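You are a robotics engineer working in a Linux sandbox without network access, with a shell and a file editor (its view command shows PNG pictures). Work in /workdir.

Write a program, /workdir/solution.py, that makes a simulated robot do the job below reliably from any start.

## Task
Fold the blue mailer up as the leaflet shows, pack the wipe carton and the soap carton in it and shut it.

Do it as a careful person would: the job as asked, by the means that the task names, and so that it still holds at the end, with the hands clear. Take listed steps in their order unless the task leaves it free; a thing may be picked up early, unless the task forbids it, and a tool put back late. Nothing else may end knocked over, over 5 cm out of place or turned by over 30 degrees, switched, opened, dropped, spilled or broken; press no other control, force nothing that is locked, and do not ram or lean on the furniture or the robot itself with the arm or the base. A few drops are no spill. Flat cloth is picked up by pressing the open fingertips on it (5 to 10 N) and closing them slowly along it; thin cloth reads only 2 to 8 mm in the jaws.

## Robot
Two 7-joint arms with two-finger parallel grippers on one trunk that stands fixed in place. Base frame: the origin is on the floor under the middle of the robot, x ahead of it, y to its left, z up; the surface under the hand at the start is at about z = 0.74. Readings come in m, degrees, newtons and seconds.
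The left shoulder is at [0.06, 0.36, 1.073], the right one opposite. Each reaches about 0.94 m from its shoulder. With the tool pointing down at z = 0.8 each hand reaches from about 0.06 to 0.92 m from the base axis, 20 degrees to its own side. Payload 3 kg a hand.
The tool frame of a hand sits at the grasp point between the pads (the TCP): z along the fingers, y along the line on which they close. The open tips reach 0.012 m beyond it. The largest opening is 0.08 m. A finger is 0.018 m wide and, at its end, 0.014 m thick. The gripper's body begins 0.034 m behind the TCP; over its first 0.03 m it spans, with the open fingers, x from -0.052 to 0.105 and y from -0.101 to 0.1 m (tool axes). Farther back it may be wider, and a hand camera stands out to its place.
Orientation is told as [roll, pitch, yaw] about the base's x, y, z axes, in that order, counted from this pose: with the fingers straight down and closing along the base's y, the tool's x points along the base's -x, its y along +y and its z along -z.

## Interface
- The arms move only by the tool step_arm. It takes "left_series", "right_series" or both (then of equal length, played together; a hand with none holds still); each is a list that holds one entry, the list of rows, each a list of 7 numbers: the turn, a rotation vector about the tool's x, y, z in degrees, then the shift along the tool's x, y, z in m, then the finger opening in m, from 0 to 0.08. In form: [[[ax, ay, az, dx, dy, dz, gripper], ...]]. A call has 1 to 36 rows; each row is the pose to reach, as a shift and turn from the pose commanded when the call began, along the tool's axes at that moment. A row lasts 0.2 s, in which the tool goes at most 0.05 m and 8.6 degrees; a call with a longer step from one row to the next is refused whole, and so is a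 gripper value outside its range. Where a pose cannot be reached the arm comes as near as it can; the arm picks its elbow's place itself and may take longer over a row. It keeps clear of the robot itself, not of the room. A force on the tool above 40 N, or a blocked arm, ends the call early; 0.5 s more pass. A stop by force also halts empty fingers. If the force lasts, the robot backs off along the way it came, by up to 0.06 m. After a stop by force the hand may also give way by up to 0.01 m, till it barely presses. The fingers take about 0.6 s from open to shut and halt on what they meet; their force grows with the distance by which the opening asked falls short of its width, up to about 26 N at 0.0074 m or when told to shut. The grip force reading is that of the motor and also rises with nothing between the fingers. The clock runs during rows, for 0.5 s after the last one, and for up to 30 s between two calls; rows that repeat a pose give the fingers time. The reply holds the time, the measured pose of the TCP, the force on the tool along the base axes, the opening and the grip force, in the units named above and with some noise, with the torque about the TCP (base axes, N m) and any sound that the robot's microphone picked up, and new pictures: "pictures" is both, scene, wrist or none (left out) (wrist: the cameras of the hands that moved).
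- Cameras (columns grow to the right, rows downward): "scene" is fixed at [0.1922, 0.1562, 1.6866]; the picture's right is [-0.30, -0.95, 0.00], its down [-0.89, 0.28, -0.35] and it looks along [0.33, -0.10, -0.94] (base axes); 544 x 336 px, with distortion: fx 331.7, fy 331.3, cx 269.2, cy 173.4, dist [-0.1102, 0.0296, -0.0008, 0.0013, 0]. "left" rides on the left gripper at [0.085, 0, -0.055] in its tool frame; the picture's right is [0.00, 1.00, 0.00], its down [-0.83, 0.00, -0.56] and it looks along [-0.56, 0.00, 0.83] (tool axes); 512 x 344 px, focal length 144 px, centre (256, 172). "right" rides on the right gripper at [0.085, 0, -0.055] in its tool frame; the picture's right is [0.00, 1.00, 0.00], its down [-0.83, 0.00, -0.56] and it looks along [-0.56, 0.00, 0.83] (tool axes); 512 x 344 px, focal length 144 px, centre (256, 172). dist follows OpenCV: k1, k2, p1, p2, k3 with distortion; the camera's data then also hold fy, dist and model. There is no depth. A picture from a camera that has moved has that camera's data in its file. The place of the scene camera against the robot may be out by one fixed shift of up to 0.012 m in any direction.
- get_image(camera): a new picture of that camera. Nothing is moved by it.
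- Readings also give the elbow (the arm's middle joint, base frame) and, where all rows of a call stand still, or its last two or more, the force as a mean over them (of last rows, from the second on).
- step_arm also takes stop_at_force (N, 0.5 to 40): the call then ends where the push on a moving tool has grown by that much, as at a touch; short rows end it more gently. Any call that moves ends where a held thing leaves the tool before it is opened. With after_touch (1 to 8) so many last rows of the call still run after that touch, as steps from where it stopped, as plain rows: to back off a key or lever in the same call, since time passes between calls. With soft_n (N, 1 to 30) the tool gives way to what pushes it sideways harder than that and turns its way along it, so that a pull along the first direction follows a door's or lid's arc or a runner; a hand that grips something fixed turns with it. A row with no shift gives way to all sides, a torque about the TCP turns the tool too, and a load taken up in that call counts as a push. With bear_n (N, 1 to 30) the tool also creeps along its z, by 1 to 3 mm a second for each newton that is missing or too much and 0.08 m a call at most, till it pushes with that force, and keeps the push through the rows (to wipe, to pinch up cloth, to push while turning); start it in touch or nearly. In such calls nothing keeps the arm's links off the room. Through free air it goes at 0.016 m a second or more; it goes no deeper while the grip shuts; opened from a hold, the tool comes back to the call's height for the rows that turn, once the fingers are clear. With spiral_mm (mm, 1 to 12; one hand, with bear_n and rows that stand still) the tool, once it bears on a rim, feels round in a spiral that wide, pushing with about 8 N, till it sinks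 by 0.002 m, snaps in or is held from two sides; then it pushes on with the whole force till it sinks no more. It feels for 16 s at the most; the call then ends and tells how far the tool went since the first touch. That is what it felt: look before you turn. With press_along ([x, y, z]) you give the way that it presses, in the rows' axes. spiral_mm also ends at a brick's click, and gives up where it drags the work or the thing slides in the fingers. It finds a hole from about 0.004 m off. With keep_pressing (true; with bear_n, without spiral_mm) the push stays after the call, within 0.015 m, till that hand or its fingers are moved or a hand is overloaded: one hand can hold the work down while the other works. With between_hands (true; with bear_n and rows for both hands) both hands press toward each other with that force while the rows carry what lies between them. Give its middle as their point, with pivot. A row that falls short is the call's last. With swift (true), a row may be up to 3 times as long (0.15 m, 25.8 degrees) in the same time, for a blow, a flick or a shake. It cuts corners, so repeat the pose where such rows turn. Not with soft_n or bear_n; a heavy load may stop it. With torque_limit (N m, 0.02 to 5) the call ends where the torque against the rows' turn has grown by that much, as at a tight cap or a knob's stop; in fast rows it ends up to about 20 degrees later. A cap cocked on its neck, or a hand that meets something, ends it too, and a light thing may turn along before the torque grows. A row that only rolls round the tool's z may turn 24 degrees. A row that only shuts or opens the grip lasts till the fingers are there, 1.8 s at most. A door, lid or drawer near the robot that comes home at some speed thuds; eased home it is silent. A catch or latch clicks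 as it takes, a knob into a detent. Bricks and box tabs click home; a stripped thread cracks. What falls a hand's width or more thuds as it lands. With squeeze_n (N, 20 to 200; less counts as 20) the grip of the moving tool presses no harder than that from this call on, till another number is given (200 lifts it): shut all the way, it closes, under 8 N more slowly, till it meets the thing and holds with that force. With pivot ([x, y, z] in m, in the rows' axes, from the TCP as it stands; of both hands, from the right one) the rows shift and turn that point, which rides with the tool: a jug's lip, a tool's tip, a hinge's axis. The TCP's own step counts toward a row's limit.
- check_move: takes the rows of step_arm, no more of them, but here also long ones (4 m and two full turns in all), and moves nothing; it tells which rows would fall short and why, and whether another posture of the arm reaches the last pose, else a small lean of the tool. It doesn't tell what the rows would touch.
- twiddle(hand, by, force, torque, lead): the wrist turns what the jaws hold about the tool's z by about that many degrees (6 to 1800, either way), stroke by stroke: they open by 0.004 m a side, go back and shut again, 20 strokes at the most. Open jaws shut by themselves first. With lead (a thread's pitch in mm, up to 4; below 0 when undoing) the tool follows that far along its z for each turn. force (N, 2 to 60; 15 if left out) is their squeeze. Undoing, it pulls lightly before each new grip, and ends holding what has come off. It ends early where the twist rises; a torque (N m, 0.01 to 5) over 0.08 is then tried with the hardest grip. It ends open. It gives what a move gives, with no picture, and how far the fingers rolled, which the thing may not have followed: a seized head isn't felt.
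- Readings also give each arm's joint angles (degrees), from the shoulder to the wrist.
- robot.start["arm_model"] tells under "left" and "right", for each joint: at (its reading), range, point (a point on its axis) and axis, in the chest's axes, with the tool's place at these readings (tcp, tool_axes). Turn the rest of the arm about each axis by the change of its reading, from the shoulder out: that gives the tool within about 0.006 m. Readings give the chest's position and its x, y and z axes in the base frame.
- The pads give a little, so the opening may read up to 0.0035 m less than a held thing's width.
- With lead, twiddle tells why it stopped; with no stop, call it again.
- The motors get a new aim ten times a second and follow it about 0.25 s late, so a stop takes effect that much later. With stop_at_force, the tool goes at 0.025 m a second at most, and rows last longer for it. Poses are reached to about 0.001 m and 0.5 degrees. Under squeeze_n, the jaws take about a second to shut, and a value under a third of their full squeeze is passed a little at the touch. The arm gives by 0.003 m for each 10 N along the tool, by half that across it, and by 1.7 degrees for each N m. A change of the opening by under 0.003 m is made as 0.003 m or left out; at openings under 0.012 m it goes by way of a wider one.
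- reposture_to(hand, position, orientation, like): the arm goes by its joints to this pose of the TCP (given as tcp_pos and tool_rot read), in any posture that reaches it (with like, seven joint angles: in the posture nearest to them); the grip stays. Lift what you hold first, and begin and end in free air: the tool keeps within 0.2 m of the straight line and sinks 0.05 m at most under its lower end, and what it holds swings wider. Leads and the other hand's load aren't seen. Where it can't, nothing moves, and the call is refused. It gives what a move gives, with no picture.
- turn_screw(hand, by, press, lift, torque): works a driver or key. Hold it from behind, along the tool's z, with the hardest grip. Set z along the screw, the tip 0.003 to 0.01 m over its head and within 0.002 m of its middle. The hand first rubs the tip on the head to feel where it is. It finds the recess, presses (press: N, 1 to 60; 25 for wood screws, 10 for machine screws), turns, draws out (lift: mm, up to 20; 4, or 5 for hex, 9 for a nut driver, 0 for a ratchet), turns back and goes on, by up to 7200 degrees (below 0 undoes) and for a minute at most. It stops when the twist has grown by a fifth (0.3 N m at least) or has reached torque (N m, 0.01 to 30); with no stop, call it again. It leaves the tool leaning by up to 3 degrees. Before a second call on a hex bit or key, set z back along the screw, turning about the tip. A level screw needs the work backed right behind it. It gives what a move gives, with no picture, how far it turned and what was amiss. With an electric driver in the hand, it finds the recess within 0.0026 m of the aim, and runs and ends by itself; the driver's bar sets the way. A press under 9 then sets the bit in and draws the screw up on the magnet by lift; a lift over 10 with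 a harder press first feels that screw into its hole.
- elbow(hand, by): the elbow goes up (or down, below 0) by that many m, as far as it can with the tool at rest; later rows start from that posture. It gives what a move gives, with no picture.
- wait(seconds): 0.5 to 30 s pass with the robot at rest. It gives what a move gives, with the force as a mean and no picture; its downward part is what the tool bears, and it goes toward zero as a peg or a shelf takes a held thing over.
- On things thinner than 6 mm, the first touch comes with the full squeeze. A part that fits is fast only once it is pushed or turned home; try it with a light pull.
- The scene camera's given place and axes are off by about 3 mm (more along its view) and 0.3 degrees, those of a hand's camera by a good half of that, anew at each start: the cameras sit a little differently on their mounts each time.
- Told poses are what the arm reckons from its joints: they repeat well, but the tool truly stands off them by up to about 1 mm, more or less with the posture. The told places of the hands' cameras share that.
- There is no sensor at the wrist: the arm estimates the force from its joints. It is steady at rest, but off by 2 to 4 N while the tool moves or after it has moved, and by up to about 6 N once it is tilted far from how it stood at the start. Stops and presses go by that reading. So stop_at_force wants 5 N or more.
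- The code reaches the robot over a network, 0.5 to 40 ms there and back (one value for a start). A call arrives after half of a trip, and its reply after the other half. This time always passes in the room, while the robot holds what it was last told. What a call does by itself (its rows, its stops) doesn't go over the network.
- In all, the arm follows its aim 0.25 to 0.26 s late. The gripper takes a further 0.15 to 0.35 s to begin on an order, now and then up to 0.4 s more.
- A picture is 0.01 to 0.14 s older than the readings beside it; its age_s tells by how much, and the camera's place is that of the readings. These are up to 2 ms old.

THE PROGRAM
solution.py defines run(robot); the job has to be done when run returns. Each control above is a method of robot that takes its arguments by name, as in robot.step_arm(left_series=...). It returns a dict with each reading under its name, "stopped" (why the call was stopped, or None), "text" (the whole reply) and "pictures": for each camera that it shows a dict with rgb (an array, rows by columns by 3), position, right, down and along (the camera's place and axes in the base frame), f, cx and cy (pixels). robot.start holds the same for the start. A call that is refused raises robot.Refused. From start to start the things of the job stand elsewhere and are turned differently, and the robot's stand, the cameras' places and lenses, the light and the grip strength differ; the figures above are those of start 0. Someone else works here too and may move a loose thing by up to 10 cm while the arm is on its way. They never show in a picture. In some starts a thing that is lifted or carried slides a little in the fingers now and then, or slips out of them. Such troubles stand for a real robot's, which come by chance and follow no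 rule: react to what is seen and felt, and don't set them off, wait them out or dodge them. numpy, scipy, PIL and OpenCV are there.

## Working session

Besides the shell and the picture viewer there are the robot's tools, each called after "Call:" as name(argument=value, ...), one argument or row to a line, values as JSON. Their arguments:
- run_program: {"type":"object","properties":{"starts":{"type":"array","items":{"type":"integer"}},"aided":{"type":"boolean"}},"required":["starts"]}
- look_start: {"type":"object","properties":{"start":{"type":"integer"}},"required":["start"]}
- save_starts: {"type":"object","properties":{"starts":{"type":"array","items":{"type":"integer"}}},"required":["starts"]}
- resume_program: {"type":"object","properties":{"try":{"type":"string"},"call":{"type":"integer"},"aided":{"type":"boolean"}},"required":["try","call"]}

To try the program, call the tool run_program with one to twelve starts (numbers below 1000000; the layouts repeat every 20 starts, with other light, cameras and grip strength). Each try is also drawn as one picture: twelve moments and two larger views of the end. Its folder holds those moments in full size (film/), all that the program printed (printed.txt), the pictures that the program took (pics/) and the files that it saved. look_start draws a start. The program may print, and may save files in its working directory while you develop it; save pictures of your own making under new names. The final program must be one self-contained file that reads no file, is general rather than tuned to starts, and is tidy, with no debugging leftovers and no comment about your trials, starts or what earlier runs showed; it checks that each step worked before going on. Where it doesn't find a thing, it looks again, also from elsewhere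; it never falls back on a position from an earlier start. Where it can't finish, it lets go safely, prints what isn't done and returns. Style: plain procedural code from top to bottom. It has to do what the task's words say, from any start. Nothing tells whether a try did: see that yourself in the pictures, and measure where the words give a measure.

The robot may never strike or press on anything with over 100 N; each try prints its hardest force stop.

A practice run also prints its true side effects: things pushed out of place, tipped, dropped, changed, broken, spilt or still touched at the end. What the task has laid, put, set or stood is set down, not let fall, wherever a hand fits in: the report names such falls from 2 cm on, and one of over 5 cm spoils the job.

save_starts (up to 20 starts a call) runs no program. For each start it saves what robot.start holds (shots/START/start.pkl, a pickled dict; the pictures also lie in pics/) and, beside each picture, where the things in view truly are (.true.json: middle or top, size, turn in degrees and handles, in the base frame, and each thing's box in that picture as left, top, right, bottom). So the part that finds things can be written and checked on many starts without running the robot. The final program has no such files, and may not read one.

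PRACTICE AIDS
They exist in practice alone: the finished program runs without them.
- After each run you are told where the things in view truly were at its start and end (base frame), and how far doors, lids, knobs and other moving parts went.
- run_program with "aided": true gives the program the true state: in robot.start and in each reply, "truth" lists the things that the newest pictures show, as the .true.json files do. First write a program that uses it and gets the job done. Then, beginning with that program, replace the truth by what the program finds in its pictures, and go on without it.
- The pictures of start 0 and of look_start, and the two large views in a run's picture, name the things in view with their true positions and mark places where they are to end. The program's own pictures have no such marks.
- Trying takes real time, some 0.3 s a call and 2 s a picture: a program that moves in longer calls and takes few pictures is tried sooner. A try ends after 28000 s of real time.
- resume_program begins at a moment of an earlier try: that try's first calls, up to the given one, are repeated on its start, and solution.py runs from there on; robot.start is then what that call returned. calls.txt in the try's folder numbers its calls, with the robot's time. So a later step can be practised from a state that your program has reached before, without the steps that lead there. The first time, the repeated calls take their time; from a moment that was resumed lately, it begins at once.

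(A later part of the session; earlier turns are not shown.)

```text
truly, parts that move: blue mailer right back ear turns from 90 (shut) to 0 (open) degrees: 0 at the start, -1.2 to 143.1 on the way, 89.6 at the end; blue mailer right inner wall turns from 90 (shut) to 0 (open) degrees: 0 at the start, 0 to 111.9 on the way, 91.2 at the end; blue mailer right wall top turns from 90 (shut) to 0 (open) degrees: 0 at the start, -0.3 to 97.2 on the way, 88.2 at the end; blue mailer right lid wing turns from 90 (shut) to 0 (open) degrees: 0 at the start, 0 to 154.6 on the way, 89.7 at the end; blue mailer right outer wall turns from 90 (shut) to 0 (open) degrees: 0 at the start, 0 to 90 on the way, 89.6 at the end; blue mailer left back ear turns from 90 (shut) to 0 (open) degrees: 0 at the start, -3 to 143.3 on the way, 89.6 at the end; blue mailer left lid wing turns from 90 (shut) to 0 (open) degrees: 0 at the start, 0 to 155.5 on the way, 90.4 at the end; blue mailer left inner wall turns from 90 (shut) to 0 (open) degrees: 0 at the start, 0 to 106.8 on the way, 90 at the end
slid 0.0 slid 3.0 The mailer is folded, packed and shut.
lid 90.9 90.9

start 271: the program ran to its end; ended at 797 s after 368 calls; force stops 0; side effects: none; picture: runs/065_start271/film.png
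truly, at the start (base frame, m): blue mailer middle [0.474, 0.008, 0.741], turned -95.0 degrees; wipe carton middle [0.648, 0.214, 0.749], turned -17.0 degrees; blue mailer inside top [0.478, 0.007, 0.743], turned -95.0 degrees; soap carton middle [0.648, -0.253, 0.749], turned 167.0 degrees; blue mailer right back ear middle [0.556, -0.129, 0.741], turned to 0.0 degrees (shut 90.0, open 0.0); blue mailer right wall top middle [0.458, -0.161, 0.741], turned to 0.0 degrees (shut 90.0, open 0.0); blue mailer right inner wall middle [0.455, -0.196, 0.741], turned to 0.0 degrees (shut 90.0, open 0.0); blue mailer right outer wall middle [0.461, -0.127, 0.741], turned to 0.0 degrees (shut 90.0, open 0.0); blue mailer right lid wing middle [0.653, -0.126, 0.741], turned to 0.0 degrees (shut 90.0, open 0.0); yellow t-shirt middle [0.571, 0.4, 0.772], its own corners (two of the hem, then the upper outer ends) [[0.492, 0.395, 0.741], [0.564, 0.404, 0.741], [0.62, 0.301, 0.741], [0.516, 0.476, 0.741]], the middle of its top edge [0.655, 0.377, 0.745], 20% lying open; blue mailer left back ear middle [0.58, 0.127, 0.741], turned to 0.0 degrees (shut 90.0, open 0.0); blue mailer left lid wing middle [0.675, 0.104, 0.741], turned to 0.0 degrees (shut 90.0, open 0.0); blue mailer right front ear middle [0.368, -0.111, 0.741], turned to -0.0 degrees (shut 90.0, open 0.0); blue mailer back wall middle [0.57, -0.002, 0.741], turned to -0.0 degrees (shut 90.0, open 0.0); blue mailer left inner wall middle [0.494, 0.211, 0.741], turned to 0.0 degrees (shut 90.0, open 0.0); blue mailer left wall top middle [0.491, 0.177, 0.741], turned to 0.0 degrees (shut 90.0, open 0.0)
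truly, at the end (base frame, m): blue mailer middle [0.428, 0.001, 0.741], turned -89.0 degrees; blue mailer right wall top middle [0.43, -0.099, 0.805], turned to 87.6 degrees (shut 90.0, open 0.0); blue mailer left wall top middle [0.427, 0.101, 0.805], turned to 89.8 degrees (shut 90.0, open 0.0); blue mailer right outer wall middle [0.43, -0.103, 0.773], turned to 89.6 degrees (shut 90.0, open 0.0); blue mailer left outer wall middle [0.427, 0.104, 0.773], turned to 89.6 degrees (shut 90.0, open 0.0); blue mailer right inner wall middle [0.43, -0.096, 0.774], turned to 91.7 degrees (shut 90.0, open 0.0); blue mailer left inner wall middle [0.427, 0.097, 0.774], turned to 89.5 degrees (shut 90.0, open 0.0); yellow t-shirt middle [0.571, 0.4, 0.772], its own corners (two of the hem, then the upper outer ends) [[0.492, 0.395, 0.741], [0.564, 0.404, 0.741], [0.62, 0.301, 0.741], [0.516, 0.476, 0.741]], the middle of its top edge [0.655, 0.377, 0.745], 20% lying open; blue mailer lid middle [0.429, 0.001, 0.802], turned to 90.8 degrees (shut 90.0, open 0.0); blue mailer front wall middle [0.364, 0.0, 0.773], turned to 89.2 degrees (shut 90.0, open 0.0); blue mailer back wall middle [0.492, 0.002, 0.773], turned to 91.2 degrees (shut 90.0, open 0.0)
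truly, parts that move: blue mailer right back ear turns from 90 (shut) to 0 (open) degrees: 0 at the start, -1.3 to 143.6 on the way, 89.6 at the end; blue mailer right wall top turns from 90 (shut) to 0 (open) degrees: 0 at the start, -0.3 to 91.6 on the way, 87.6 at the end; blue mailer right inner wall turns from 90 (shut) to 0 (open) degrees: 0 at the start, 0 to 104.7 on the way, 91.7 at the end; blue mailer right outer wall turns from 90 (shut) to 0 (open) degrees: 0 at the start, 0 to 89.8 on the way, 89.6 at the end; blue mailer right lid wing turns from 90 (shut) to 0 (open) degrees: 0 at the start, 0 to 155.2 on the way, 90.1 at the end; blue mailer left back ear turns from 90 (shut) to 0 (open) degrees: 0 at the start, -3 to 143.3 on the way, 89.6 at the end; blue mailer left lid wing turns from 90 (shut) to 0 (open) degrees: 0 at the start, -0.1 to 155.4 on the way, 90.5 at the end; blue mailer right front ear turns from 90 (shut) to 0 (open) degrees: -0 at the start, -13.5 to 143.6 on the way, 89.5 at the end
slid 0.0 slid 1.5 The mailer is folded, packed and shut.
lid 90.8 90.8

start 272: the program ran to its end; ended at 603 s after 288 calls; force stops 0; side effects: none; picture: runs/065_start272/film.png
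truly, at the start (base frame, m): blue mailer middle [0.441, 0.17, 0.741], turned -128.0 degrees; wipe carton middle [0.703, 0.28, 0.749], turned 122.0 degrees; blue mailer inside top [0.444, 0.167, 0.743], turned -128.0 degrees; soap carton middle [0.67, -0.184, 0.749], turned 168.0 degrees; blue mailer left front ear middle [0.446, 0.329, 0.741], turned to -0.0 degrees (shut 90.0, open 0.0); blue mailer left outer wall middle [0.524, 0.276, 0.741], turned to 0.0 degrees (shut 90.0, open 0.0); blue mailer left wall top middle [0.545, 0.303, 0.741], turned to 0.0 degrees (shut 90.0, open 0.0); blue mailer left inner wall middle [0.567, 0.33, 0.741], turned to 0.0 degrees (shut 90.0, open 0.0); blue mailer front wall middle [0.366, 0.228, 0.741], turned to 0.0 degrees (shut 90.0, open 0.0); blue mailer left back ear middle [0.594, 0.213, 0.741], turned to 0.0 degrees (shut 90.0, open 0.0); blue mailer back wall middle [0.516, 0.111, 0.741], turned to -0.0 degrees (shut 90.0, open 0.0); yellow t-shirt middle [0.571, 0.499, 0.772], its own corners (two of the hem, then the upper outer ends) [[0.492, 0.495, 0.741], [0.564, 0.503, 0.741], [0.62, 0.401, 0.741], [0.516, 0.576, 0.741]], the middle of its top edge [0.655, 0.477, 0.745], 20% lying open; blue mailer tuck flap middle [0.661, -0.003, 0.741], turned to -0.0 degrees (shut 90.0, open 0.0); blue mailer right lid wing middle [0.519, -0.039, 0.741], turned to 0.0 degrees (shut 90.0, open 0.0); blue mailer right front ear middle [0.287, 0.127, 0.741], turned to -0.0 degrees (shut 90.0, open 0.0); blue mailer left lid wing middle [0.662, 0.143, 0.741], turned to 0.0 degrees (shut 90.0, open 0.0)
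truly, at the end (base frame, m): blue mailer middle [0.689, 0.783, 0.855], turned -70.0 degrees; wipe carton middle [0.767, 0.875, 0.776], turned 31.0 degrees; blue mailer inside top [0.689, 0.783, 0.851], turned -70.0 degrees; soap carton middle [0.67, -0.184, 0.749], turned 168.0 degrees; blue mailer front wall middle [0.731, 0.798, 0.911], turned to 90.0 degrees (shut 90.0, open 0.0); blue mailer left front ear middle [0.689, 0.89, 0.883], turned to 89.6 degrees (shut 90.0, open 0.0); blue mailer left inner wall middle [0.685, 0.884, 0.848], turned to 90.0 degrees (shut 90.0, open 0.0); blue mailer left outer wall middle [0.682, 0.891, 0.848], turned to 89.6 degrees (shut 90.0, open 0.0); blue mailer right outer wall middle [0.753, 0.696, 0.848], turned to 89.6 degrees (shut 90.0, open 0.0); folded yellow t-shirt middle [0.597, 0.76, 0.771], turned -88.0 degrees; folded yellow t-shirt middle [0.608, 0.764, 0.75], turned -91.0 degrees; yellow t-shirt middle [0.575, 0.51, 0.765], its own corners (two of the hem, then the upper outer ends) [[0.492, 0.494, 0.742], [0.565, 0.503, 0.741], [0.621, 0.401, 0.741], [0.517, 0.577, 0.741]], the middle of its top edge [0.656, 0.476, 0.745], 21% lying open; blue mailer lid middle [0.79, 0.82, 0.765], turned to 1.1 degrees (shut 90.0, open 0.0); blue mailer left lid wing middle [0.752, 0.929, 0.765], turned to 0.6 degrees (shut 90.0, open 0.0); blue mailer right lid wing middle [0.831, 0.712, 0.765], turned to 0.9 degrees (shut 90.0, open 0.0); mailer leaflet middle [0.88, 0.061, 0.873], turned -90.0 degrees
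truly, parts that move: blue mailer left front ear turns from 90 (shut) to 0 (open) degrees: -0 at the start, -12.3 to 144.5 on the way, 89.6 at the end; blue mailer left outer wall turns from 90 (shut) to 0 (open) degrees: 0 at the start, 0 to 90.4 on the way, 89.6 at the end; blue mailer left wall top turns from 90 (shut) to 0 (open) degrees: 0 at the start, -0.4 to 98.7 on the way, 89.3 at the end; blue mailer left inner wall turns from 90 (shut) to 0 (open) degrees: 0 at the start, 0 to 107.5 on the way, 90 at the end; blue mailer front wall turns from 90 (shut) to 0 (open) degrees: 0 at the start, 0 to 142.1 on the way, 90 at the end; blue mailer left back ear turns from 90 (shut) to 0 (open) degrees: 0 at the start, -1.2 to 144.2 on the way, 89.6 at the end; blue mailer back wall turns from 90 (shut) to 0 (open) degrees: -0 at the start, -0 to 136.4 on the way, 89.5 at the end; blue mailer tuck flap turns from 90 (shut) to 0 (open) degrees: -0 at the start, -0.7 to 2.9 on the way, 1.8 at the end
slid -1.5  !268 right hand out of reach, approached as far as the arm can: row 7 (row 7: the arm is stretched; short by 0.022 m and 1.0 degrees)
Trying to pack the soap carton: the mailer cannot be made out in the pictures
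 !272 right hand out of reach, approached as far as the arm can: row 1 (row 1: the arm is stretched; short by 0.009 m and 0.0 degrees)
 !273 right hand out of reach, approached as far as the arm can: row 1 (row 1: the arm is stretched; short by 0.033 m and 1.0 degrees) h
 !277 right hand out of reach, approached as far as the arm can: row 1 (row 1: the arm is stretched; short by 0.029 m and 1.0 degrees)
 !281 right hand out of reach, approached as far as the arm can: row 1 (row 1: the arm is stretched; short by 0.037 m and 4.0 degrees)
 !282 right hand out of reach, approached as far as the arm can: row 1 (row 1: the arm is stretched; short by 0.038 m and 4.0 degrees)
 !286 right hand out of reach, approached as far as the arm can: row 1 (row 1: the arm is stretched; short by 0.037 m and 4.0 degrees)
Stopped: the mailer cannot be made out in the pictures. Not done: pack the soap carton, bend the tuck flap, bend the left wing, bend the right wing, shut the lid.
lid 1.1 1.1

start 274: the program ran to its end; ended at 731 s after 334 calls; force stops 0; side effects: none; picture: runs/065_start274/film.png
truly, at the start (base frame, m): blue mailer middle [0.52, 0.01, 0.741], turned -90.0 degrees; wipe carton middle [0.744, 0.233, 0.749], turned 77.0 degrees; blue mailer inside top [0.524, 0.01, 0.743], turned -90.0 degrees; soap carton middle [0.713, -0.208, 0.749], turned 64.0 degrees; blue mailer right inner wall middle [0.52, -0.194, 0.741], turned to 0.0 degrees (shut 90.0, open 0.0); blue mailer right wall top middle [0.52, -0.16, 0.741], turned to 0.0 degrees (shut 90.0, open 0.0); blue mailer right outer wall middle [0.52, -0.125, 0.741], turned to 0.0 degrees (shut 90.0, open 0.0); blue mailer right back ear middle [0.614, -0.118, 0.741], turned to 0.0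 degrees (shut 90.0, open 0.0); folded yellow t-shirt middle [0.648, 0.711, 0.771], turned -89.0 degrees; folded yellow t-shirt middle [0.658, 0.715, 0.75], turned -91.0 degrees; blue mailer right front ear middle [0.426, -0.118, 0.741], turned to -0.0 degrees (shut 90.0, open 0.0); blue mailer right lid wing middle [0.711, -0.105, 0.741], turned to 0.0 degrees (shut 90.0, open 0.0); blue mailer back wall middle [0.616, 0.01, 0.741], turned to -0.0 degrees (shut 90.0, open 0.0); blue mailer lid middle [0.709, 0.01, 0.741], turned to 0.0 degrees (shut 90.0, open 0.0); blue mailer front wall middle [0.425, 0.01, 0.741], turned to 0.0 degrees (shut 90.0, open 0.0); yellow t-shirt middle [0.621, 0.45, 0.772], its own corners (two of the hem, then the upper outer ends) [[0.542, 0.445, 0.741], [0.614, 0.454, 0.741], [0.67, 0.351, 0.741], [0.566, 0.526, 0.741]], the middle of its top edge [0.705, 0.427, 0.745], 20% lying open
truly, at the end (base frame, m): blue mailer right wall top middle [0.44, -0.1, 0.805], turned to 88.5 degrees (shut 90.0, open 0.0); blue mailer left wall top middle [0.44, 0.101, 0.804], turned to 90.5 degrees (shut 90.0, open 0.0); blue mailer right outer wall middle [0.44, -0.103, 0.773], turned to 89.6 degrees (shut 90.0, open 0.0); blue mailer left outer wall middle [0.44, 0.104, 0.773], turned to 89.6 degrees (shut 90.0, open 0.0); blue mailer right inner wall middle [0.44, -0.096, 0.774], turned to 90.9 degrees (shut 90.0, open 0.0); blue mailer left inner wall middle [0.44, 0.097, 0.773], turned to 88.8 degrees (shut 90.0, open 0.0); blue mailer lid middle [0.44, 0.0, 0.802], turned to 90.8 degrees (shut 90.0, open 0.0); blue mailer front wall middle [0.376, 0.001, 0.773], turned to 89.3 degrees (shut 90.0, open 0.0); blue mailer back wall middle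 [0.503, 0.0, 0.773], turned to 91.1 degrees (shut 90.0, open 0.0); yellow t-shirt middle [0.621, 0.45, 0.772], its own corners (two of the hem, then the upper outer ends) [[0.542, 0.445, 0.741], [0.614, 0.454, 0.741], [0.67, 0.351, 0.741], [0.566, 0.526, 0.741]], the middle of its top edge [0.705, 0.427, 0.745], 20% lying open
truly, parts that move: blue mailer right inner wall turns from 90 (shut) to 0 (open) degrees: 0 at the start, 0 to 111.3 on the way, 90.9 at the end; blue mailer right wall top turns from 90 (shut) to 0 (open) degrees: 0 at the start, -0.6 to 97.1 on the way, 88.5 at the end; blue mailer right outer wall turns from 90 (shut) to 0 (open) degrees: 0 at the start, 0 to 90.4 on the way, 89.6 at the end; blue mailer right back ear turns from 90 (shut) to 0 (open) degrees: 0 at the start, -1.2 to 144.1 on the way, 89.6 at the end; blue mailer right front ear turns from 90 (shut) to 0 (open) degrees: -0 at the start, -14.1 to 142.8 on the way, 89.6 at the end; blue mailer right lid wing turns from 90 (shut) to 0 (open) degrees: 0 at the start, 0 to 155.6 on the way, 90.5 at the end; blue mailer back wall turns from 90 (shut) to 0 (open) degrees: -0 at the start, -0 to 136.5 on the way, 91.1 at the end; blue mailer lid turns from 90 (shut) to 0 (open) degrees: 0 at the start, -3.3 to 90.8 on the way, 90.8 at the end
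slid 3.5 slid 1.5 The mailer is folded, packed and shut.
lid 90.8 90.8

start 276: the program ran to its end; ended at 918 s after 444 calls; force stops 0; side effects: none; picture: runs/065_start276/film.png
truly, at the start (base frame, m): blue mailer middle [0.418, -0.028, 0.741], turned -97.0 degrees; wipe carton middle [0.588, 0.191, 0.749], turned 104.0 degrees; blue mailer inside top [0.422, -0.028, 0.743], turned -97.0 degrees; soap carton middle [0.556, -0.284, 0.749], turned -175.0 degrees; yellow t-shirt middle [0.521, 0.4, 0.772], its own corners (two of the hem, then the upper outer ends) [[0.442, 0.395, 0.741], [0.514, 0.404, 0.741], [0.57, 0.301, 0.741], [0.466, 0.476, 0.741]], the middle of its top edge [0.605, 0.377, 0.745], 20% lying open; blue mailer right lid wing middle [0.593, -0.166, 0.741], turned to 0.0 degrees (shut 90.0, open 0.0); blue mailer right back ear middle [0.495, -0.167, 0.741], turned to 0.0 degrees (shut 90.0, open 0.0); blue mailer left inner wall middle [0.443, 0.175, 0.741], turned to 0.0 degrees (shut 90.0, open 0.0); blue mailer left back ear middle [0.527, 0.088, 0.741], turned to 0.0 degrees (shut 90.0, open 0.0); blue mailer left lid wing middle [0.621, 0.063, 0.741], turned to 0.0 degrees (shut 90.0, open 0.0); blue mailer left wall top middle [0.439, 0.141, 0.741], turned to 0.0 degrees (shut 90.0, open 0.0); blue mailer right inner wall middle [0.392, -0.23, 0.741], turned to 0.0 degrees (shut 90.0, open 0.0); blue mailer right wall top middle [0.397, -0.196, 0.741], turned to 0.0 degrees (shut 90.0, open 0.0); blue mailer left outer wall middle [0.434, 0.106, 0.741], turned to 0.0 degrees (shut 90.0, open 0.0); blue mailer lid middle [0.606, -0.051, 0.741], turned to 0.0 degrees (shut 90.0, open 0.0); blue mailer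 right outer wall middle [0.401, -0.162, 0.741], turned to 0.0 degrees (shut 90.0, open 0.0)
truly, at the end (base frame, m): blue mailer right wall top middle [0.439, -0.092, 0.805], turned to 89.3 degrees (shut 90.0, open 0.0); blue mailer left wall top middle [0.436, 0.108, 0.805], turned to 89.2 degrees (shut 90.0, open 0.0); blue mailer right outer wall middle [0.439, -0.095, 0.773], turned to 89.6 degrees (shut 90.0, open 0.0); blue mailer left outer wall middle [0.436, 0.112, 0.773], turned to 89.6 degrees (shut 90.0, open 0.0); blue mailer right inner wall middle [0.439, -0.088, 0.774], turned to 90.1 degrees (shut 90.0, open 0.0); blue mailer left inner wall middle [0.436, 0.105, 0.774], turned to 90.1 degrees (shut 90.0, open 0.0); yellow t-shirt middle [0.521, 0.4, 0.772], its own corners (two of the hem, then the upper outer ends) [[0.442, 0.395, 0.741], [0.514, 0.404, 0.741], [0.57, 0.301, 0.741], [0.466, 0.476, 0.741]], the middle of its top edge [0.605, 0.377, 0.745], 20% lying open; blue mailer lid middle [0.438, 0.008, 0.802], turned to 90.9 degrees (shut 90.0, open 0.0); blue mailer tuck flap middle [0.377, 0.007, 0.772], turned to 90.3 degrees (shut 90.0, open 0.0); blue mailer front wall middle [0.373, 0.007, 0.773], turned to 89.3 degrees (shut 90.0, open 0.0); blue mailer back wall middle [0.501, 0.009, 0.773], turned to 91.2 degrees (shut 90.0, open 0.0); folded yellow t-shirt middle [0.548, 0.661, 0.771], turned -89.0 degrees
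truly, parts that move: blue mailer right lid wing turns from 90 (shut) to 0 (open) degrees: 0 at the start, -0.1 to 156.1 on the way, 90.7 at the end; blue mailer right back ear turns from 90 (shut) to 0 (open) degrees: 0 at the start, -1.2 to 144.3 on the way, 89.6 at the end; blue mailer left inner wall turns from 90 (shut) to 0 (open) degrees: 0 at the start, 0 to 107 on the way, 90.1 at the end; blue mailer left back ear turns from 90 (shut) to 0 (open) degrees: 0 at the start, -3 to 143.4 on the way, 89.6 at the end; blue mailer left lid wing turns from 90 (shut) to 0 (open) degrees: 0 at the start, 0 to 158.4 on the way, 92.2 at the end; blue mailer left wall top turns from 90 (shut) to 0 (open) degrees: 0 at the start, -0.2 to 98.1 on the way, 89.2 at the end; blue mailer right inner wall turns from 90 (shut) to 0 (open) degrees: 0 at the start, 0 to 102.2 on the way, 90.1 at the end; blue mailer right wall top turns from 90 (shut) to 0 (open) degrees: 0 at the start, -0.4 to 97.6 on the way, 89.3 at the end
 !282 stopped in row 7 (left hand): the held thing left the tool
Trying to pack the wipe carton: stopped in row 7 (left hand): the held thing left the tool; the commanded pose is now the measured one
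slid -0.5 slid 2.0 The mailer is folded, packed and shut.
lid 90.9 90.9
```

```bash
cd /workdir && ls && cat steps.py
```

```text
__pycache__
b.sh
card.py
chk.py
cmp.py
core.py
dev.py
e1.py
ed.py
ex.sh
hand_meas.py
head.py
health.py
ikdata.pkl
ikfit.py
kin.py
layouts.pkl
lg.py
lib0.py
main.py
model.py
mont.py
o1.txt
o2.txt
old
opt2.py
opt3.py
opt_ear.py
ortho.py
pics
post.py
pr.sh
prog.py
runs
shots
sim.py
solution.py
start0
steps.py
sv.py
t1.py
t10.py
t11.py
t12.py
t13.py
t14.py
t15.py
t16.py
t17.py
t18.py
t19.py
t2.py
t20.py
t21.py
t22.py
t23.py
t3.py
t4.py
t5.py
t6.py
t7.py
t8.py
t9.py
tab.py
v
vision.py
vt.py
x1.py


# ---------------------------------------------------------------- handling card

def corner(across, along, height, gap):
    """A point on one of the four outer edges of the pair of fingers, `height` back from their tips."""
    return across * (8.8 + 0.05 * height), along * (gap / 2 + 14 + 0.34 * height), height


def sweep(plan, first, last, side=1, step=6):
    """Poses that keep a finger against the outside of a panel, from one stage of a plan to another.

    A row of the plan's keys holds the stage, the creases' angles, the touched point of the blank, its height on the
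    finger, and the hand's heading, lean and roll. If the plan names no corner of the fingers, the nearest one touches."""
    keys = np.array(plan["keys"], float)
    poses = []
    for stage in np.linspace(first, last, int(abs(last - first) / 4) + 2):
        *angles, u, v, height, heading, lean, roll = [np.interp(stage, keys[:, 0], k) for k in keys.T[1:]]
        axes, shift = panel_frames(dict(zip(plan["creases"], angles)))[plan["creases"][-1]]
        if "corner" in plan:
            at, off = corner(*plan["corner"], height, plan["gap"]), 0
        else:
            at, off = (0, 0, 0), np.abs(axes[:, 2] @ turn("ZYX", [heading, -lean, roll])) @ corner(1, 1, 0, plan["gap"])
        poses.append(pose(axes @ [u, v, -1.5 - off] + shift, heading, lean, roll, plan["gap"], at, side, step))
    return poses


def gripping(angles, point, way, gap, side, back=0, camera=-90):
    """The pose with this point of the tuck flap between the fingers, which point `way` on the flat blank."""
    axes, shift = panel_frames(angles)["tuck"]
    tool = axes @ turn("ZYZ", [way, 90, camera])
    heading, pitch, roll = Rot.from_matrix(tool @ DOWN).as_euler("ZYX", degrees=True)
    return pose(axes @ [*point, 0] + shift - back * tool[:, 2], heading, -pitch, roll, gap, side=side, step=22)


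def feel_height(hand, touching):
    """Whether a surface is felt a little past a pose that should just touch it. If so, correct the height of the mailer's frame."""
    move({hand: [touching, (touching[0] - [0, 0, 2.2], *touching[1:3], 0.55)]})
    error = measured(hand)[0][2] - touching[0][2]
    expect(error < 2.6, "something is under the fingers")
    if error > -1.8:
        S["origin"] = S["origin"] + [0, 0, error]
    return error > -1.8


def pressing(side, spot, height=3.0, step=0.7):
    """The holding hand's pose with its fingertips on a spot (u, v, heading, lean, gap) of flat card."""
    u, v, heading, lean, gap = spot
    return pose((u, v, height), heading, lean, 0, gap, (8.8, 0, 0), -side, step)


def press_down(side, spot, force):
    worker, holder = hands_of(side)
    move({holder: [pressing(side, spot, 100, 40)]})
    check_place(worker)
    move({holder: [pressing(side, spot, 16, 30), pressing(side, spot, 5, 3)]}, jolts=0)
    expect(feel_height(holder, pressing(side, spot)), "the card is not under the fingers")
    move({holder: [pushing(holder, pressing(side, spot), f) for f in ((0, 0, 0.6 * force[2]), force)]})
    check_place(worker)


def let_go(side, spot):
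    worker, holder = hands_of(side)
    move({worker: [back_off(worker)], holder: [pressing(side, spot, step=2), pressing(side, spot, 110, 30)]})


def flap_paths(plan, spot, side, stage):
    """The ways of both hands while one raises a flap and the other presses on a spot."""
    poses, held = sweep(plan, plan["keys"][0][0], stage, side), pressing(side, spot)
    worker, holder = hands_of(side)
    return {worker: [*route(plan["way_in"], side), above(poses[0]), *poses[::3], above(poses[len(poses) // 2])],
            holder: [above(held), held, above(held)]}


def edge_push(plan, side):
    """The heading of a hand that stands square to a plan's edge, and the force with which it pushes on that edge."""
    face = plan["corner"][0]
    heading = plan["keys"][0][-3] + face * np.degrees(2.6 / (plan["gap"] + 28))
    return heading, -face * plan["push"] * turn("z", side * heading)[:, 0]


def raise_flap(plan, side, stage):
    """Get a finger behind the edge of a flap that lies on the table, and raise the flap to a stage of its plan.

    One corner of the fingertips lifts the edge by friction while the other stays down; then that one takes over."""
    hand = hands_of(side)[0]
    first, *_, u, v, _, start, _, roll = plan["keys"][0]
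    face, gap, span = plan["corner"][0], plan["gap"], plan["gap"] + 28
    square, force = edge_push(plan, side)
    across, along = turn("z", square).T[:2]

    def at(out, z, tilt=-1.0, step=1.0):
        point = np.array([u, v, z]) + span * along + face * out * across
        return pose(point, 2 * square - start, 2 * face, tilt, gap, corner(face, 1, 0, gap), side, step)

    move({hand: route(plan["way_in"], side, gap, 40) + [at(8, 90, step=40), at(8, 20, step=30), at(8, 2.5, step=4)]}, jolts=0)
    feel_height(hand, at(8, 0, step=0.6))   # there is nothing to feel where the edge overhangs the table
    move({hand: [at(8, 1), at(6, 0.4), at(2, 0.4)]})
    inward = S["axes"] @ force / plan["push"]
    for out in np.arange(0.5, -9, -1.5):
        move({hand: [at(out, 0.4, step=0.75)]})
        lag = (S[hand][0] - measured(hand)[0]) @ inward
        if lag > 1.7:
            break
    expect(lag > 1.7, "the flap's edge is not where it was seen")
    S["origin"] = S["origin"] - (out + lag) * inward

    move({hand: [pushing(hand, at(0, 0.4, step=0.6), force)]})
    move({hand: [pushing(hand, at(0, 0.8 + span * np.sin(np.radians(roll)), roll, 0.8), force + [0, 0, 1.5])]})
    move({hand: [pushing(hand, sweep(plan, first, first, side, 0.5)[0], force)]})
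    poses = sweep(plan, first, 40, side)
    fading = np.interp(np.linspace(0, 1, len(poses)), [0.4, 1], [1, 0.3])
    move({hand: [pushing(hand, p, force * f) for p, f in zip(poses, fading)] + sweep(plan, 40, stage, side)})


def slide_mailer(x, y, heading):
    """Take the mailer by its front wall and slide it to this place on the table."""
    side = 1 if S["heading"] + S["origin"][1] / 5 > 0 else -1
    (hand, idle), slant = hands_of(side), np.clip(90 - S["seen"]["front"], 0, 15)

    def at(z, gap, step):
        return pose((-64 - z * np.radians(slant), 35, z), -90, 0, slant, gap, side=side, step=step)

    here = (*S["origin"][:2], S["heading"])
    set_box(x, y, heading)
    there = at(35, 0, 10)
    set_box(*here)
    get_ready({hand: [at(110, 50, 40), at(35, 0, 20), there]})
    move({hand: [at(110, 50, 40)]})
    check_place(idle)
    move({hand: [at(35, 50, 20)], idle: [above(parked(idle), 110)]}, jolts=0)
    move({hand: [at(35, 0, 20)]})
    expect(1 < opening(hand) < 6, "the front wall is not between the fingers")
    set_box(x, y, heading)
    move({hand: [there], idle: [above(parked(idle), 110)]})
    move({hand: [at(35, 50, 20)]})
    move({hand: [at(110, 50, 30)]})
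    look()


def centre_mailer():
    """Slide the mailer to where both arms reach it well, as far as the table and the cartons leave room."""
    here = np.r_[S["origin"][:2], S["heading"]]
    reach = 110 if "outer+" in S["angles"] else 240
    card = np.array(list(product((-66, 0, 66), np.linspace(-reach, reach, 17), [0])))
    fingers = np.array([*product((-40, 0, 40), (-reach - 18, reach + 18), [0]), (-90, -100, 0), (-90, 100, 0)])

    def placed(points, place):
        return points @ turn("z", place[2]).T + [*place[:2], S["table"]]

    def cost(place):
        on_way = np.vstack([placed(card, p) for p in np.linspace(here, place, 6)[1:]])
        return (np.sum(((place - MIDDLE) / [25, 35, 5]) ** 2) + 6 * np.sum(~on_table(placed(fingers, place)))
                + max(15 - room_from_cartons(np.vstack([on_way, placed(fingers, place)])), 0))

    goal = min(np.array(list(product(range(395, 520, 10), range(-60, 91, 15), range(-12, 13, 4))), float), key=cost)
    if cost(here) > cost(goal) + 0.7:
        slide_mailer(*goal)


# ---------------------------------------------------------------- front and back wall

BACK_WALL = dict(creases=["back", "lid", "wing+"], corner=(1, -1), gap=0, push=6, way_in=[], keys=[
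    (2, 1.8, 0, 0, 241.2, 107, 4.5, 15, 0, 15),
    (10, 7, 4, 0, 241.2, 107, 4.5, 10, -5, 6),
    (25, 20, 9, 0, 241.2, 107, 5, -15, 0, -8),
    (45, 40, 10, 3, 237, 119, 10, -60, 22, -10),
    (65, 60, 10, 4, 234, 127, 18, -80, 35, -5),
    (105, 100, 10, 4, 234, 127, 18, -80, 35, 0)])
FRONT_CREASE = dict(creases=["front"], corner=(1, -1), gap=30, keys=[
    (12, 12, -126.8, 29, 9, -180, 0, 0),
    (90, 90, -126.8, 29, 13, -180, 0, 0),
    (90.1, 90.1, -114, 29, 0, -180, 0, 0),
    (160, 160, -114, 29, 0, -180, 0, 0)])
BACK_CREASE = dict(creases=["back", "lid", "tuck"], corner=(1, -1), gap=30, keys=[
    (20, 20, 0, 0, 315, -29, 22, 0, 0, 0),
    (45, 45, 0, 0, 309, -29, 22, 0, 0, 0),
    (82, 82, 9, 2, 309, -29, 22, 0, 0, 0),
    (82.1, 82.1, 9, 2, 287, -29, 0, 0, 0, 0),
    (150, 150, 11, 2, 287, -29, 0, 0, 5, 0)])


def raise_front_wall():
    """Lift the front wall off the table, at the end that lies farther from the table's edge.

    Either hand can do it with either face of its fingers; the way that leaves the arms most room comes first."""
    ways = []
    for face, side in product((1, -1), repeat=2):
        v = 50 * side * (1 if S["heading"] < 0 else -1)
        keys = [(angle, angle, -126.8, v + 29 * face, 5.5, -90 - face * (90 + skew), -face * lean, roll) for angle, skew, lean, roll in (
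            (6, 2.6, 0, 6.4), (14, 2.6, 9, 3), (30, 1, 9, 0), (45, 0, 0, 0), (62, 0, 0, 0))]
        plan = dict(creases=["front"], corner=(face, -1), gap=30, push=9.5, way_in=[(-143, 50, 90, -90 - 90 * face)], keys=keys)
        ways.append((plan, (50, -v, -180, 21, 60), side))
    plan, spot, side = sorted(ways, key=lambda way: -choose_postures(flap_paths(*way, 58))[0])[S["failures"] // 2]
    get_ready(flap_paths(plan, spot, side, 58))
    press_down(side, spot, -0.5 * edge_push(plan, side)[1] - [0, 0, 23])
    raise_flap(plan, side, 58)
    worker = hands_of(side)[0]
    move({worker: dwell(sweep(plan, 58, 58, side), 2.5) + [(S[worker][0] - S["axes"] @ [28, 0, 15], *S[worker][1:], 5)]})
    let_go(side, spot)


def crease(plan, name, side, most, way_in):
    """Fold a raised wall far over, so that it stays standing."""
    worker, holder = hands_of(side)
    spot, first = (0, 205, -90, 8, 75), max(S["seen"][name] - 9, plan["keys"][0][0])
    place, *rest = sweep(plan, first, first, side, 25)[0]
    start = (place + S["axes"][:, 0] * 6 * PANELS[name][2][0], *rest)
    way_in = way_in + [above(start, 70), start]
    get_ready({worker: way_in + sweep(plan, first, most, side)[::3], holder: [pressing(side, spot)]})
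    press_down(side, spot, (0, 0, -21))
    move({worker: way_in + dwell(sweep(plan, first, most, side, 18), 5) + sweep(plan, most, 64, side, 18)})
    let_go(side, spot)


def crease_front_wall():
    crease(FRONT_CREASE, "front", 1 if S["heading"] > 0 else -1, 149, [])


def raise_back_wall():
    """Lift the back wall with the lid, by the edge of a wing that no carton lies against."""
    spot = (-35, 0, 0, 3, 75)

    def room(side):
        fingers = sweep(BACK_WALL, 2, 2, side)[0][0]
        return min(choose_postures(flap_paths(BACK_WALL, spot, side, 96))[0], 3 * (room_from_cartons(fingers[None]) - 36))

    side = sorted((-1, 1), key=room, reverse=True)[S["failures"] // 3]
    get_ready(flap_paths(BACK_WALL, spot, side, 96))
    press_down(side, spot, -0.5 * edge_push(BACK_WALL, side)[1] - [0, 0, 23])
    raise_flap(BACK_WALL, side, 96)
    move({hands_of(side)[0]: dwell(sweep(BACK_WALL, 96, 96, side), 3.5) + sweep(BACK_WALL, 96, 45, side, 14)})
    let_go(side, spot)


def crease_back_wall():
    centre_mailer()
    side = 1 if S["origin"][1] + 4 * S["heading"] > 20 else -1
    crease(BACK_CREASE, "back", side, 138, route([(120, 200, 230, -30)], side, 30, 40))


# ---------------------------------------------------------------- ears and side walls

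BACK_EAR = [(52, 215, 50, -88, 15, 0), (49, 141, 22, -83, 24, -4), (13, 142, 26, -75, 21, -6), (-2, 113, 29, -49, 12, -2),
            (-4, 76, 32, -24, 2, -2), (7, 46, 30, -8, 2, -2), (18, 19, 29, -11, 4, -5)]
FRONT_EAR = [(-95, 145, 80, -25, 5, 0), (-95, 141, 18, -25, 13, 0), (-64, 149, 18, -25, 16, -3), (-43, 146, 21, -25, 12, -10),
             (-20, 126, 27, -25, 5, -11), (-12, 103, 26, -22, 0, -6), (-24, 72, 22, -12, -9, -4)]
SIDE_WALL = dict(creases=["outer+", "top+", "inner+"], corner=(-1, -1), gap=0, push=6, way_in=[], keys=[
    (3, 3, 0.3, 0.3, -14, 235, 4.5, -84.7, 0, 11),
    (12, 9, 3, 3, -14, 235, 4.5, -84.7, 12, 4),
    (25, 19, 6, 6, -14, 235, 5, -90, 18, 0),
    (45, 39, 6, 6, -14, 235, 8, -90, 15, 0),
    (60, 54, 6, 6, -14, 235, 18, -90, 10, 0)])
# Rows of the inner fingertip's v and z, the hand's roll and its opening.
ROLL_OVER = [(114, 105, 0, 0), (106, 99, -38, 80), (78, 90, -36, 80), (68, 78, -21, 66)]
ROLL_DOWN = [ROLL_OVER[-1], (66, 72, -20, 43), (63, 51, -8, 44), (62.5, 23, 0, 44), (82, 22, 0, 23), (77, 22, 0, 29)]


def fold_ears(side):
    """Fold the back ear and then the front ear of one side in."""
    centre_mailer()
    worker, holder = hands_of(side)
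    spot = (0, 185 if side > 0 else 170, -90, 14, 75)
    back, front = route(BACK_EAR, side, 80), route(FRONT_EAR, side)
    get_ready({worker: back + front, holder: [pressing(side, spot)]})
    press_down(side, spot, (0, 0, -16))
    move({worker: route(BACK_EAR[:1], side, 80, 35) + dwell(back[1:], 4.5)})
    move({worker: route(BACK_EAR[5:3:-1] + [(-8, 90, 34, -20, 3, -2)], side, 80, 12) + route([(-20, 100, 90, -10, 3, -2)], side, 80, 25)
          + route(FRONT_EAR[:2], side, 0, 20)})
    move({worker: dwell(front[2:], 4.5) + route(FRONT_EAR[5:3:-1] + [(-20, 150, 30, 0, 0, -10)], side, step=12)})
    let_go(side, spot)


def astride(side, v, z, roll=0, gap=44, step=8):
    """The pose of fingers that stand astride a side wall, with the tip of the inner one at v and z."""
    return pose((-6, v, z), 0, 2, roll, gap, (0, -gap / 2, 0), side, step)


def on_front(side, z=40, gap=0, step=20):
    """The holding hand's pose with the front wall between its fingers."""
    return pose((-64, 58, z), -90, 18, 0, gap, side=-side, step=step)


def roll_side_wall(side):
    """Raise a side flap, roll its inner wall down over the ears and press its tabs into their slots.

    The other hand holds the front wall, and then, while no side wall does so yet, it keeps the back wall upright."""
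    worker, holder = hands_of(side)
    raised = min(S["seen"].get("outer+" if side > 0 else "outer-", 0), 50)
    if raised < 12:
        centre_mailer()
    loose = not {"outer+", "outer-"} & set(S["angles"])
    slant = S["seen"]["back"] + 0.7 * S["seen"]["lid"]

    def on_tuck(wall, gap, back=0, bend=0):
        return gripping(dict(back=wall, lid=bend, tuck=bend), (280, 60), 215, gap, -side, back)

    over = route([(0, 150, 103, -45, 3)], side) + [astride(side, *key) for key in between(ROLL_OVER)]
    down = [astride(side, *key) for key in between(ROLL_DOWN)]
    get_ready({worker: (sweep(SIDE_WALL, 3, 60, side) + over + down)[::3], holder: [on_front(side)]})
    move({holder: [on_front(side, 100, 60, 40)]})
    check_place(worker)
    move({holder: [on_front(side, 40, 60)]}, jolts=0)
    move({holder: [on_front(side)]})
    expect(1 < opening(holder) < 6, "the front wall is not between the fingers")
    if raised < 12:
        move({holder: [pushing(holder, on_front(side, step=1), -0.5 * edge_push(SIDE_WALL, side)[1] - [0, 0, 10])]})
        raise_flap(SIDE_WALL, side, 60)
    else:
        over = route([(0, 265, 110, -90), (0, 265, raised + 15, -90)], side, 0, 30) + sweep(SIDE_WALL, raised, 60, side) + over
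    move({worker: dwell(over, 1), holder: [on_front(side, step=1)]})
    if loose:
        move({holder: [on_front(side, 40, 60)]})
        move({holder: [on_front(side, 100, 60), on_tuck(slant, 80, 70), on_tuck(slant, 80)]})
        move({holder: [on_tuck(slant, 0)]})
        expect(1 < opening(holder) < 6, "the tuck flap is not between the fingers")
        move({holder: [on_tuck(90, 0, 0, 3)]})
    move({worker: down}, jolts=1)
    move({holder: [on_tuck(87.5, 0, 0, 3) if loose else on_front(side, 40, 7)]})   # leave the side wall room between the ends
    lock_side_wall(side)
    move({holder: [on_tuck(88, 60, 0, 2) if loose else on_front(side, 40, 50)]})
    move({holder: [back_off(holder)]})


def lock_side_wall(side):
    """Squeeze the doubled wall shut and press it down with the palm till both tabs have clicked home.

    The hand rises as it squeezes, so that the tabs ride over the floor, and then eases its grip to bring them over their slots."""
    hand = hands_of(side)[0]

    def at(z, width, gap, step=3):
        return (*astride(side, 104.5 - width, z, 0, width)[:2], gap, step)

    for eased in (7.5, 8.5, 6, 8):
        move({hand: dwell([at(22, 20, 0)], 0.6) + dwell([at(26, 11, 0, 1.5)], 0.6)})
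        move({hand: [at(25, 10, eased)]})
        move({hand: dwell([at(13, 10, eased, 1)], 1)})
        move({hand: dwell([at(13, 12, 23)], 1) + [at(22, 12, 23, 1.5), at(13, 12, 23), at(13, 12, 23), at(22, 24, 27)]})
        if S["clicks"] >= 2:
            break
    move({hand: dwell([at(24, 50, 60, 8)], 0.6) + [at(110, 50, 60, 20)]})


# ---------------------------------------------------------------- packing

LANE = 275   # this far from the mailer's middle a hand gets past the wing of the lid


def find_carton(name):
    """Where a carton lies. If the last look missed it, look from higher up and from above each side of the table."""
    for side, place in product((1, -1), ((-20, 250, 290), (120, 300, 290), (-20, 380, 290))):
        if name not in S["cartons"]:
            hand = hands_of(side)[0]
            move({hand: [above(parked(hand), 130), pose(place, -45, gap=80, side=side)]})
            spot = spot_carton(name, [photo(hand), photo("scene")])
            move({hand: [above(parked(hand), 130), parked(hand)]})
            if spot is not None:
                S["cartons"][name] = spot
    expect(name in S["cartons"], f"the {name} cannot be found")
    return S["cartons"][name]


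def over_carton(spot, side):
    """The u, v and heading, mirrored for that side, of a hand that takes a carton across its width."""
    u, v = in_box_frame(*spot[:2])
    return u, side * v, (side * (spot[2] - S["heading"]) + 150) % 180 - 150


def room_wanted(u, v, heading):
    """How far the mailer has to go aside for a hand to come down here."""
    hand = np.array([(0, y) for y in range(-90, 91, 30)] + [(-90, 0), (-45, 0), (35, 0)]) @ turn("z", heading)[:2, :2].T + [u, v]
    card = np.array([(64, y) for y in range(0, 151, 15)] + [(x, 105) for x in range(-66, 67, 22)])
    return next(way for way in range(0, 999, 10) if np.linalg.norm(hand[:, None] + [0, way] - card, axis=2).min() > 42)


def lane_wanted(u, v, side):
    """How far the mailer has to go aside for a carton that lies here to be carried past the lid over bare table."""
    lane = np.array([(x, side * (LANE + 20), 0) for x in np.linspace(-28, max(u - 70, 0), 6)]) @ S["axes"].T + S["origin"]
    return next(way for way in range(0, 999, 10) if LANE - way < v + 10 or on_table(lane - side * way * S["axes"][:, 1]).all())


def pack(name, slot):
    """Lay a carton lengthwise in the mailer, `slot` to the left of its middle.

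    A long carton nudges the foot of the lid on its way in, so that it ends at the back wall and leaves the tuck flap room."""
    spot = find_carton(name)
    side = 1 if in_box_frame(*spot[:2])[1] > 0 else -1
    (hand, idle), width, slid = hands_of(side), CARTONS[name][1], 0
    way = max(room_wanted(*over_carton(spot, side)), lane_wanted(*over_carton(spot, side)[:2], side))
    if way:
        slide_mailer(*(S["origin"] - side * (way + 15) * S["axes"][:, 1])[:2], S["heading"])

    def at(z, gap, step, least=0):
        u, v, heading = over_carton(spot, side)
        return pose((u, max(v, least), z), heading, gap=gap, at=(-LEAD, 0, 0), side=side, step=step)

    def in_slot(u, z, gap, step):
        return pose((u - slid, side * slot, z), 0, 3, gap=gap, side=side, step=step)

    def carry(poses):
        move({hand: poses}, jolts=0)
        expect(abs(opening(hand) - width) < 6, f"the {name} is not in the hand")

    gate = pose((-28, LANE, 90), 0, 3, side=side, step=25)
    get_ready({hand: [at(130, 80, 40, LANE), at(6, 80, 20), gate, in_slot(0, 23, 0, 6)]})
    move({hand: [at(130, 80, 40, LANE)]})
    for height in (110, 60, 32, 32, 32):
        move({hand: [at(height, 80, 30)]})
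        before, spot = spot, spot_again(name, spot, photo(hand))
        expect(not room_wanted(*over_carton(spot, side)), f"the {name} lies too near the mailer")
        if height == 32 and np.linalg.norm((spot - before)[:2]) < 4:
            break
    move({hand: [at(28, 80, 20), at(6, 80, 6)]}, jolts=0)
    carry([at(6, 0, 20)])
    check_place(idle)
    try:
        carry([at(40, 0, 15), at(45, 0, 25, LANE), gate])
        check_place(idle)
        slid = slid_by(name, hand)
        expect(abs(slid) < 12, f"the {name} has slid in the hand")
        carry([in_slot(-16, 90, 0, 25), in_slot(-8, 82, 0, 6), in_slot(5, 82, 0, 3), in_slot(2.5, 82, 0, 3), in_slot(2.5, 23, 0, 6)])
    except Trouble:
        if opening(hand) > 10:
            move({hand: [above(S[hand], S["table"] + 110 - S[hand][0][2]), gate, at(45, 0, 25, LANE), at(40, 0, 25), at(8, 0, 8)]})
        raise
    move({hand: [in_slot(2.5, 23, width + 9, 6)]})
    move({hand: [in_slot(-5, 100, width + 9, 25), pose((-25, 120, 140), 0, 3, gap=width + 9, side=side, step=25)]})


# ---------------------------------------------------------------- the lid

TUCK = dict(creases=["back", "tuck"], gap=0, keys=[
    (20, 89, 20, 300, 64, 0, -5, -10, -60),
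    (60, 89, 60, 296, 64, 0, 5, -15, -60),
    (100, 89, 100, 300, 64, 0, 20, -15, -62),
    (135, 89, 135, 293, 68, 0, 29, -17, -66),
    (165, 89, 165, 294, 70, 0, 35, -17, -70)])
WING = dict(creases=["back", "wing+"], gap=0, keys=[
    (-25, 89, -25, 178, 130, 0, -112, 72, 0),
    (30, 89, 30, 178, 133, 0, -100, 72, 0),
    (80, 89, 80, 178, 130, 0, -90, 74, 0),
    (100, 89, 100, 178, 148, 0, -90, 76, 0),
    (160, 89, 160, 178, 138, 0, -95, 80, 0)])
# Rows of the lid's angle, the hand's roll and its opening.
LID = [(0, 0, 80), (15, 12, 80), (30, 20, 80), (56, 8, 80), (57, 8, 47), (67, 20, 49), (79, 6, 66), (83, 0, 80), (89, 0, 80)]


def bearing(side, v, z=63.8, step=1):
    """The holding hand's pose with its open fingertips on top of the front wall."""
    return pose((-65, v, z), 0, 15, 0, 80, side=-side, step=step)


def bear_on_front(side, v):
    holder = hands_of(side)[1]
    check_place(holder)
    move({holder: route([(-90, 200, 130, -60, 5)], -side, 80, 40) + [bearing(side, v, 110, 40), bearing(side, v, 75, 15)]}, jolts=0)
    move({holder: [bearing(side, v, 68, 7), pushing(holder, bearing(side, v), (0, 0, -19))]})
    expect(measured(holder)[0][2] - S[holder][0][2] > 3, "the front wall is not under the fingers")


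def leave_front(side, v):
    move({hands_of(side)[1]: [bearing(side, v, step=2), bearing(side, v, 110, 20)] + route([(-90, 200, 130, -60, 5)], -side, 80, 40)})


def bend_tuck():
    """Turn the tuck flap forward between the fingers, then push it on down."""
    def at(angle, gap, back=0):
        return gripping(dict(back=89, tuck=angle), (290, 64), 245, gap, 1, back, 90)

    if S["seen"]["tuck"] < 30:
        centre_mailer()
    way_in = route([(-60, 240, 240, -20, 0, -20), (20, 200, 290, 20, -35, -50)], 1, 60, 40)
    get_ready({"left": way_in + [at(0, 60, 60), at(0, 0), at(45, 0), at(85, 0)] + sweep(TUCK, 20, 157)[::3], "right": [bearing(1, 35)]})
    move({"left": way_in + [at(0, 60, 60)]})
    bear_on_front(1, 35)
    if S["seen"]["tuck"] < 30:
        move({"left": [at(0, 60)]})
        move({"left": [at(0, 0)]})
        move({"left": dwell([at(angle, 0) for angle in range(5, 90, 5)], 1)})
        move({"left": [at(75, 40)]})
        move({"left": [at(60, 40, 55)]})
    move({"left": [above(at(45, 0, 55), 30)] + sweep(TUCK, 20, 24, 1, 25)})
    move({"left": dwell(sweep(TUCK, 24, 157), 5) + sweep(TUCK, 157, 70, 1, 12)})
    move({"left": [back_off("left", 110), way_in[0]]})
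    leave_front(1, 35)


def bend_wing(side):
    worker, holder = hands_of(side)
    way_in = route([(40, 240, 150, -100, 45), (110, 185, 125, -112, 72)], side, 0, 35)
    get_ready({worker: way_in + sweep(WING, -25, 157, side)[::3], holder: [bearing(side, 20)]})
    move({worker: way_in})
    bear_on_front(side, 20)
    move({worker: dwell(sweep(WING, -25, 157, side, 12), 5) + sweep(WING, 157, 100, side, 12)})
    move({worker: [back_off(worker, 110)]})
    leave_front(side, 20)


def shut_lid():
    """With the fingers astride the lid's end, bring it down, squeeze the tuck flap in past the front wall and press it home."""
    def at(angle, roll, gap, step=8):
        axes, shift = panel_frames(dict(back=90.5, lid=angle))["lid"]
        return pose(axes @ [205, 10, -1.5] + shift, -90, 0, roll, gap, (0, gap / 2, 0), 1, step)

    first = np.clip(S["seen"]["lid"], 0, 54) if S["seen"]["lid"] > 15 else 0
    keys = [(first, min(first, 15), 80)] + [key for key in LID if key[0] >= first]
    place, *rest = at(*keys[0], 15)
    start = (place + S["axes"] @ [7, 0, 9], *rest)
    way_in = route([(10, 150, 230, -90)], 1, 80, 40) + [above(start, 78), start]
    get_ready({"left": way_in + [at(*key) for key in keys]})
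    move({"left": way_in[:-1]})
    check_place("right")
    move({"left": [way_in[-1], at(*keys[0], 2)]})
    for pair in zip(keys, keys[1:]):
        move({"left": [at(*key) for key in between(pair)]})
    move({"left": dwell([at(94, 0, 80, 1)], 4) + [above(at(89, 0, 80), 100)]})
```

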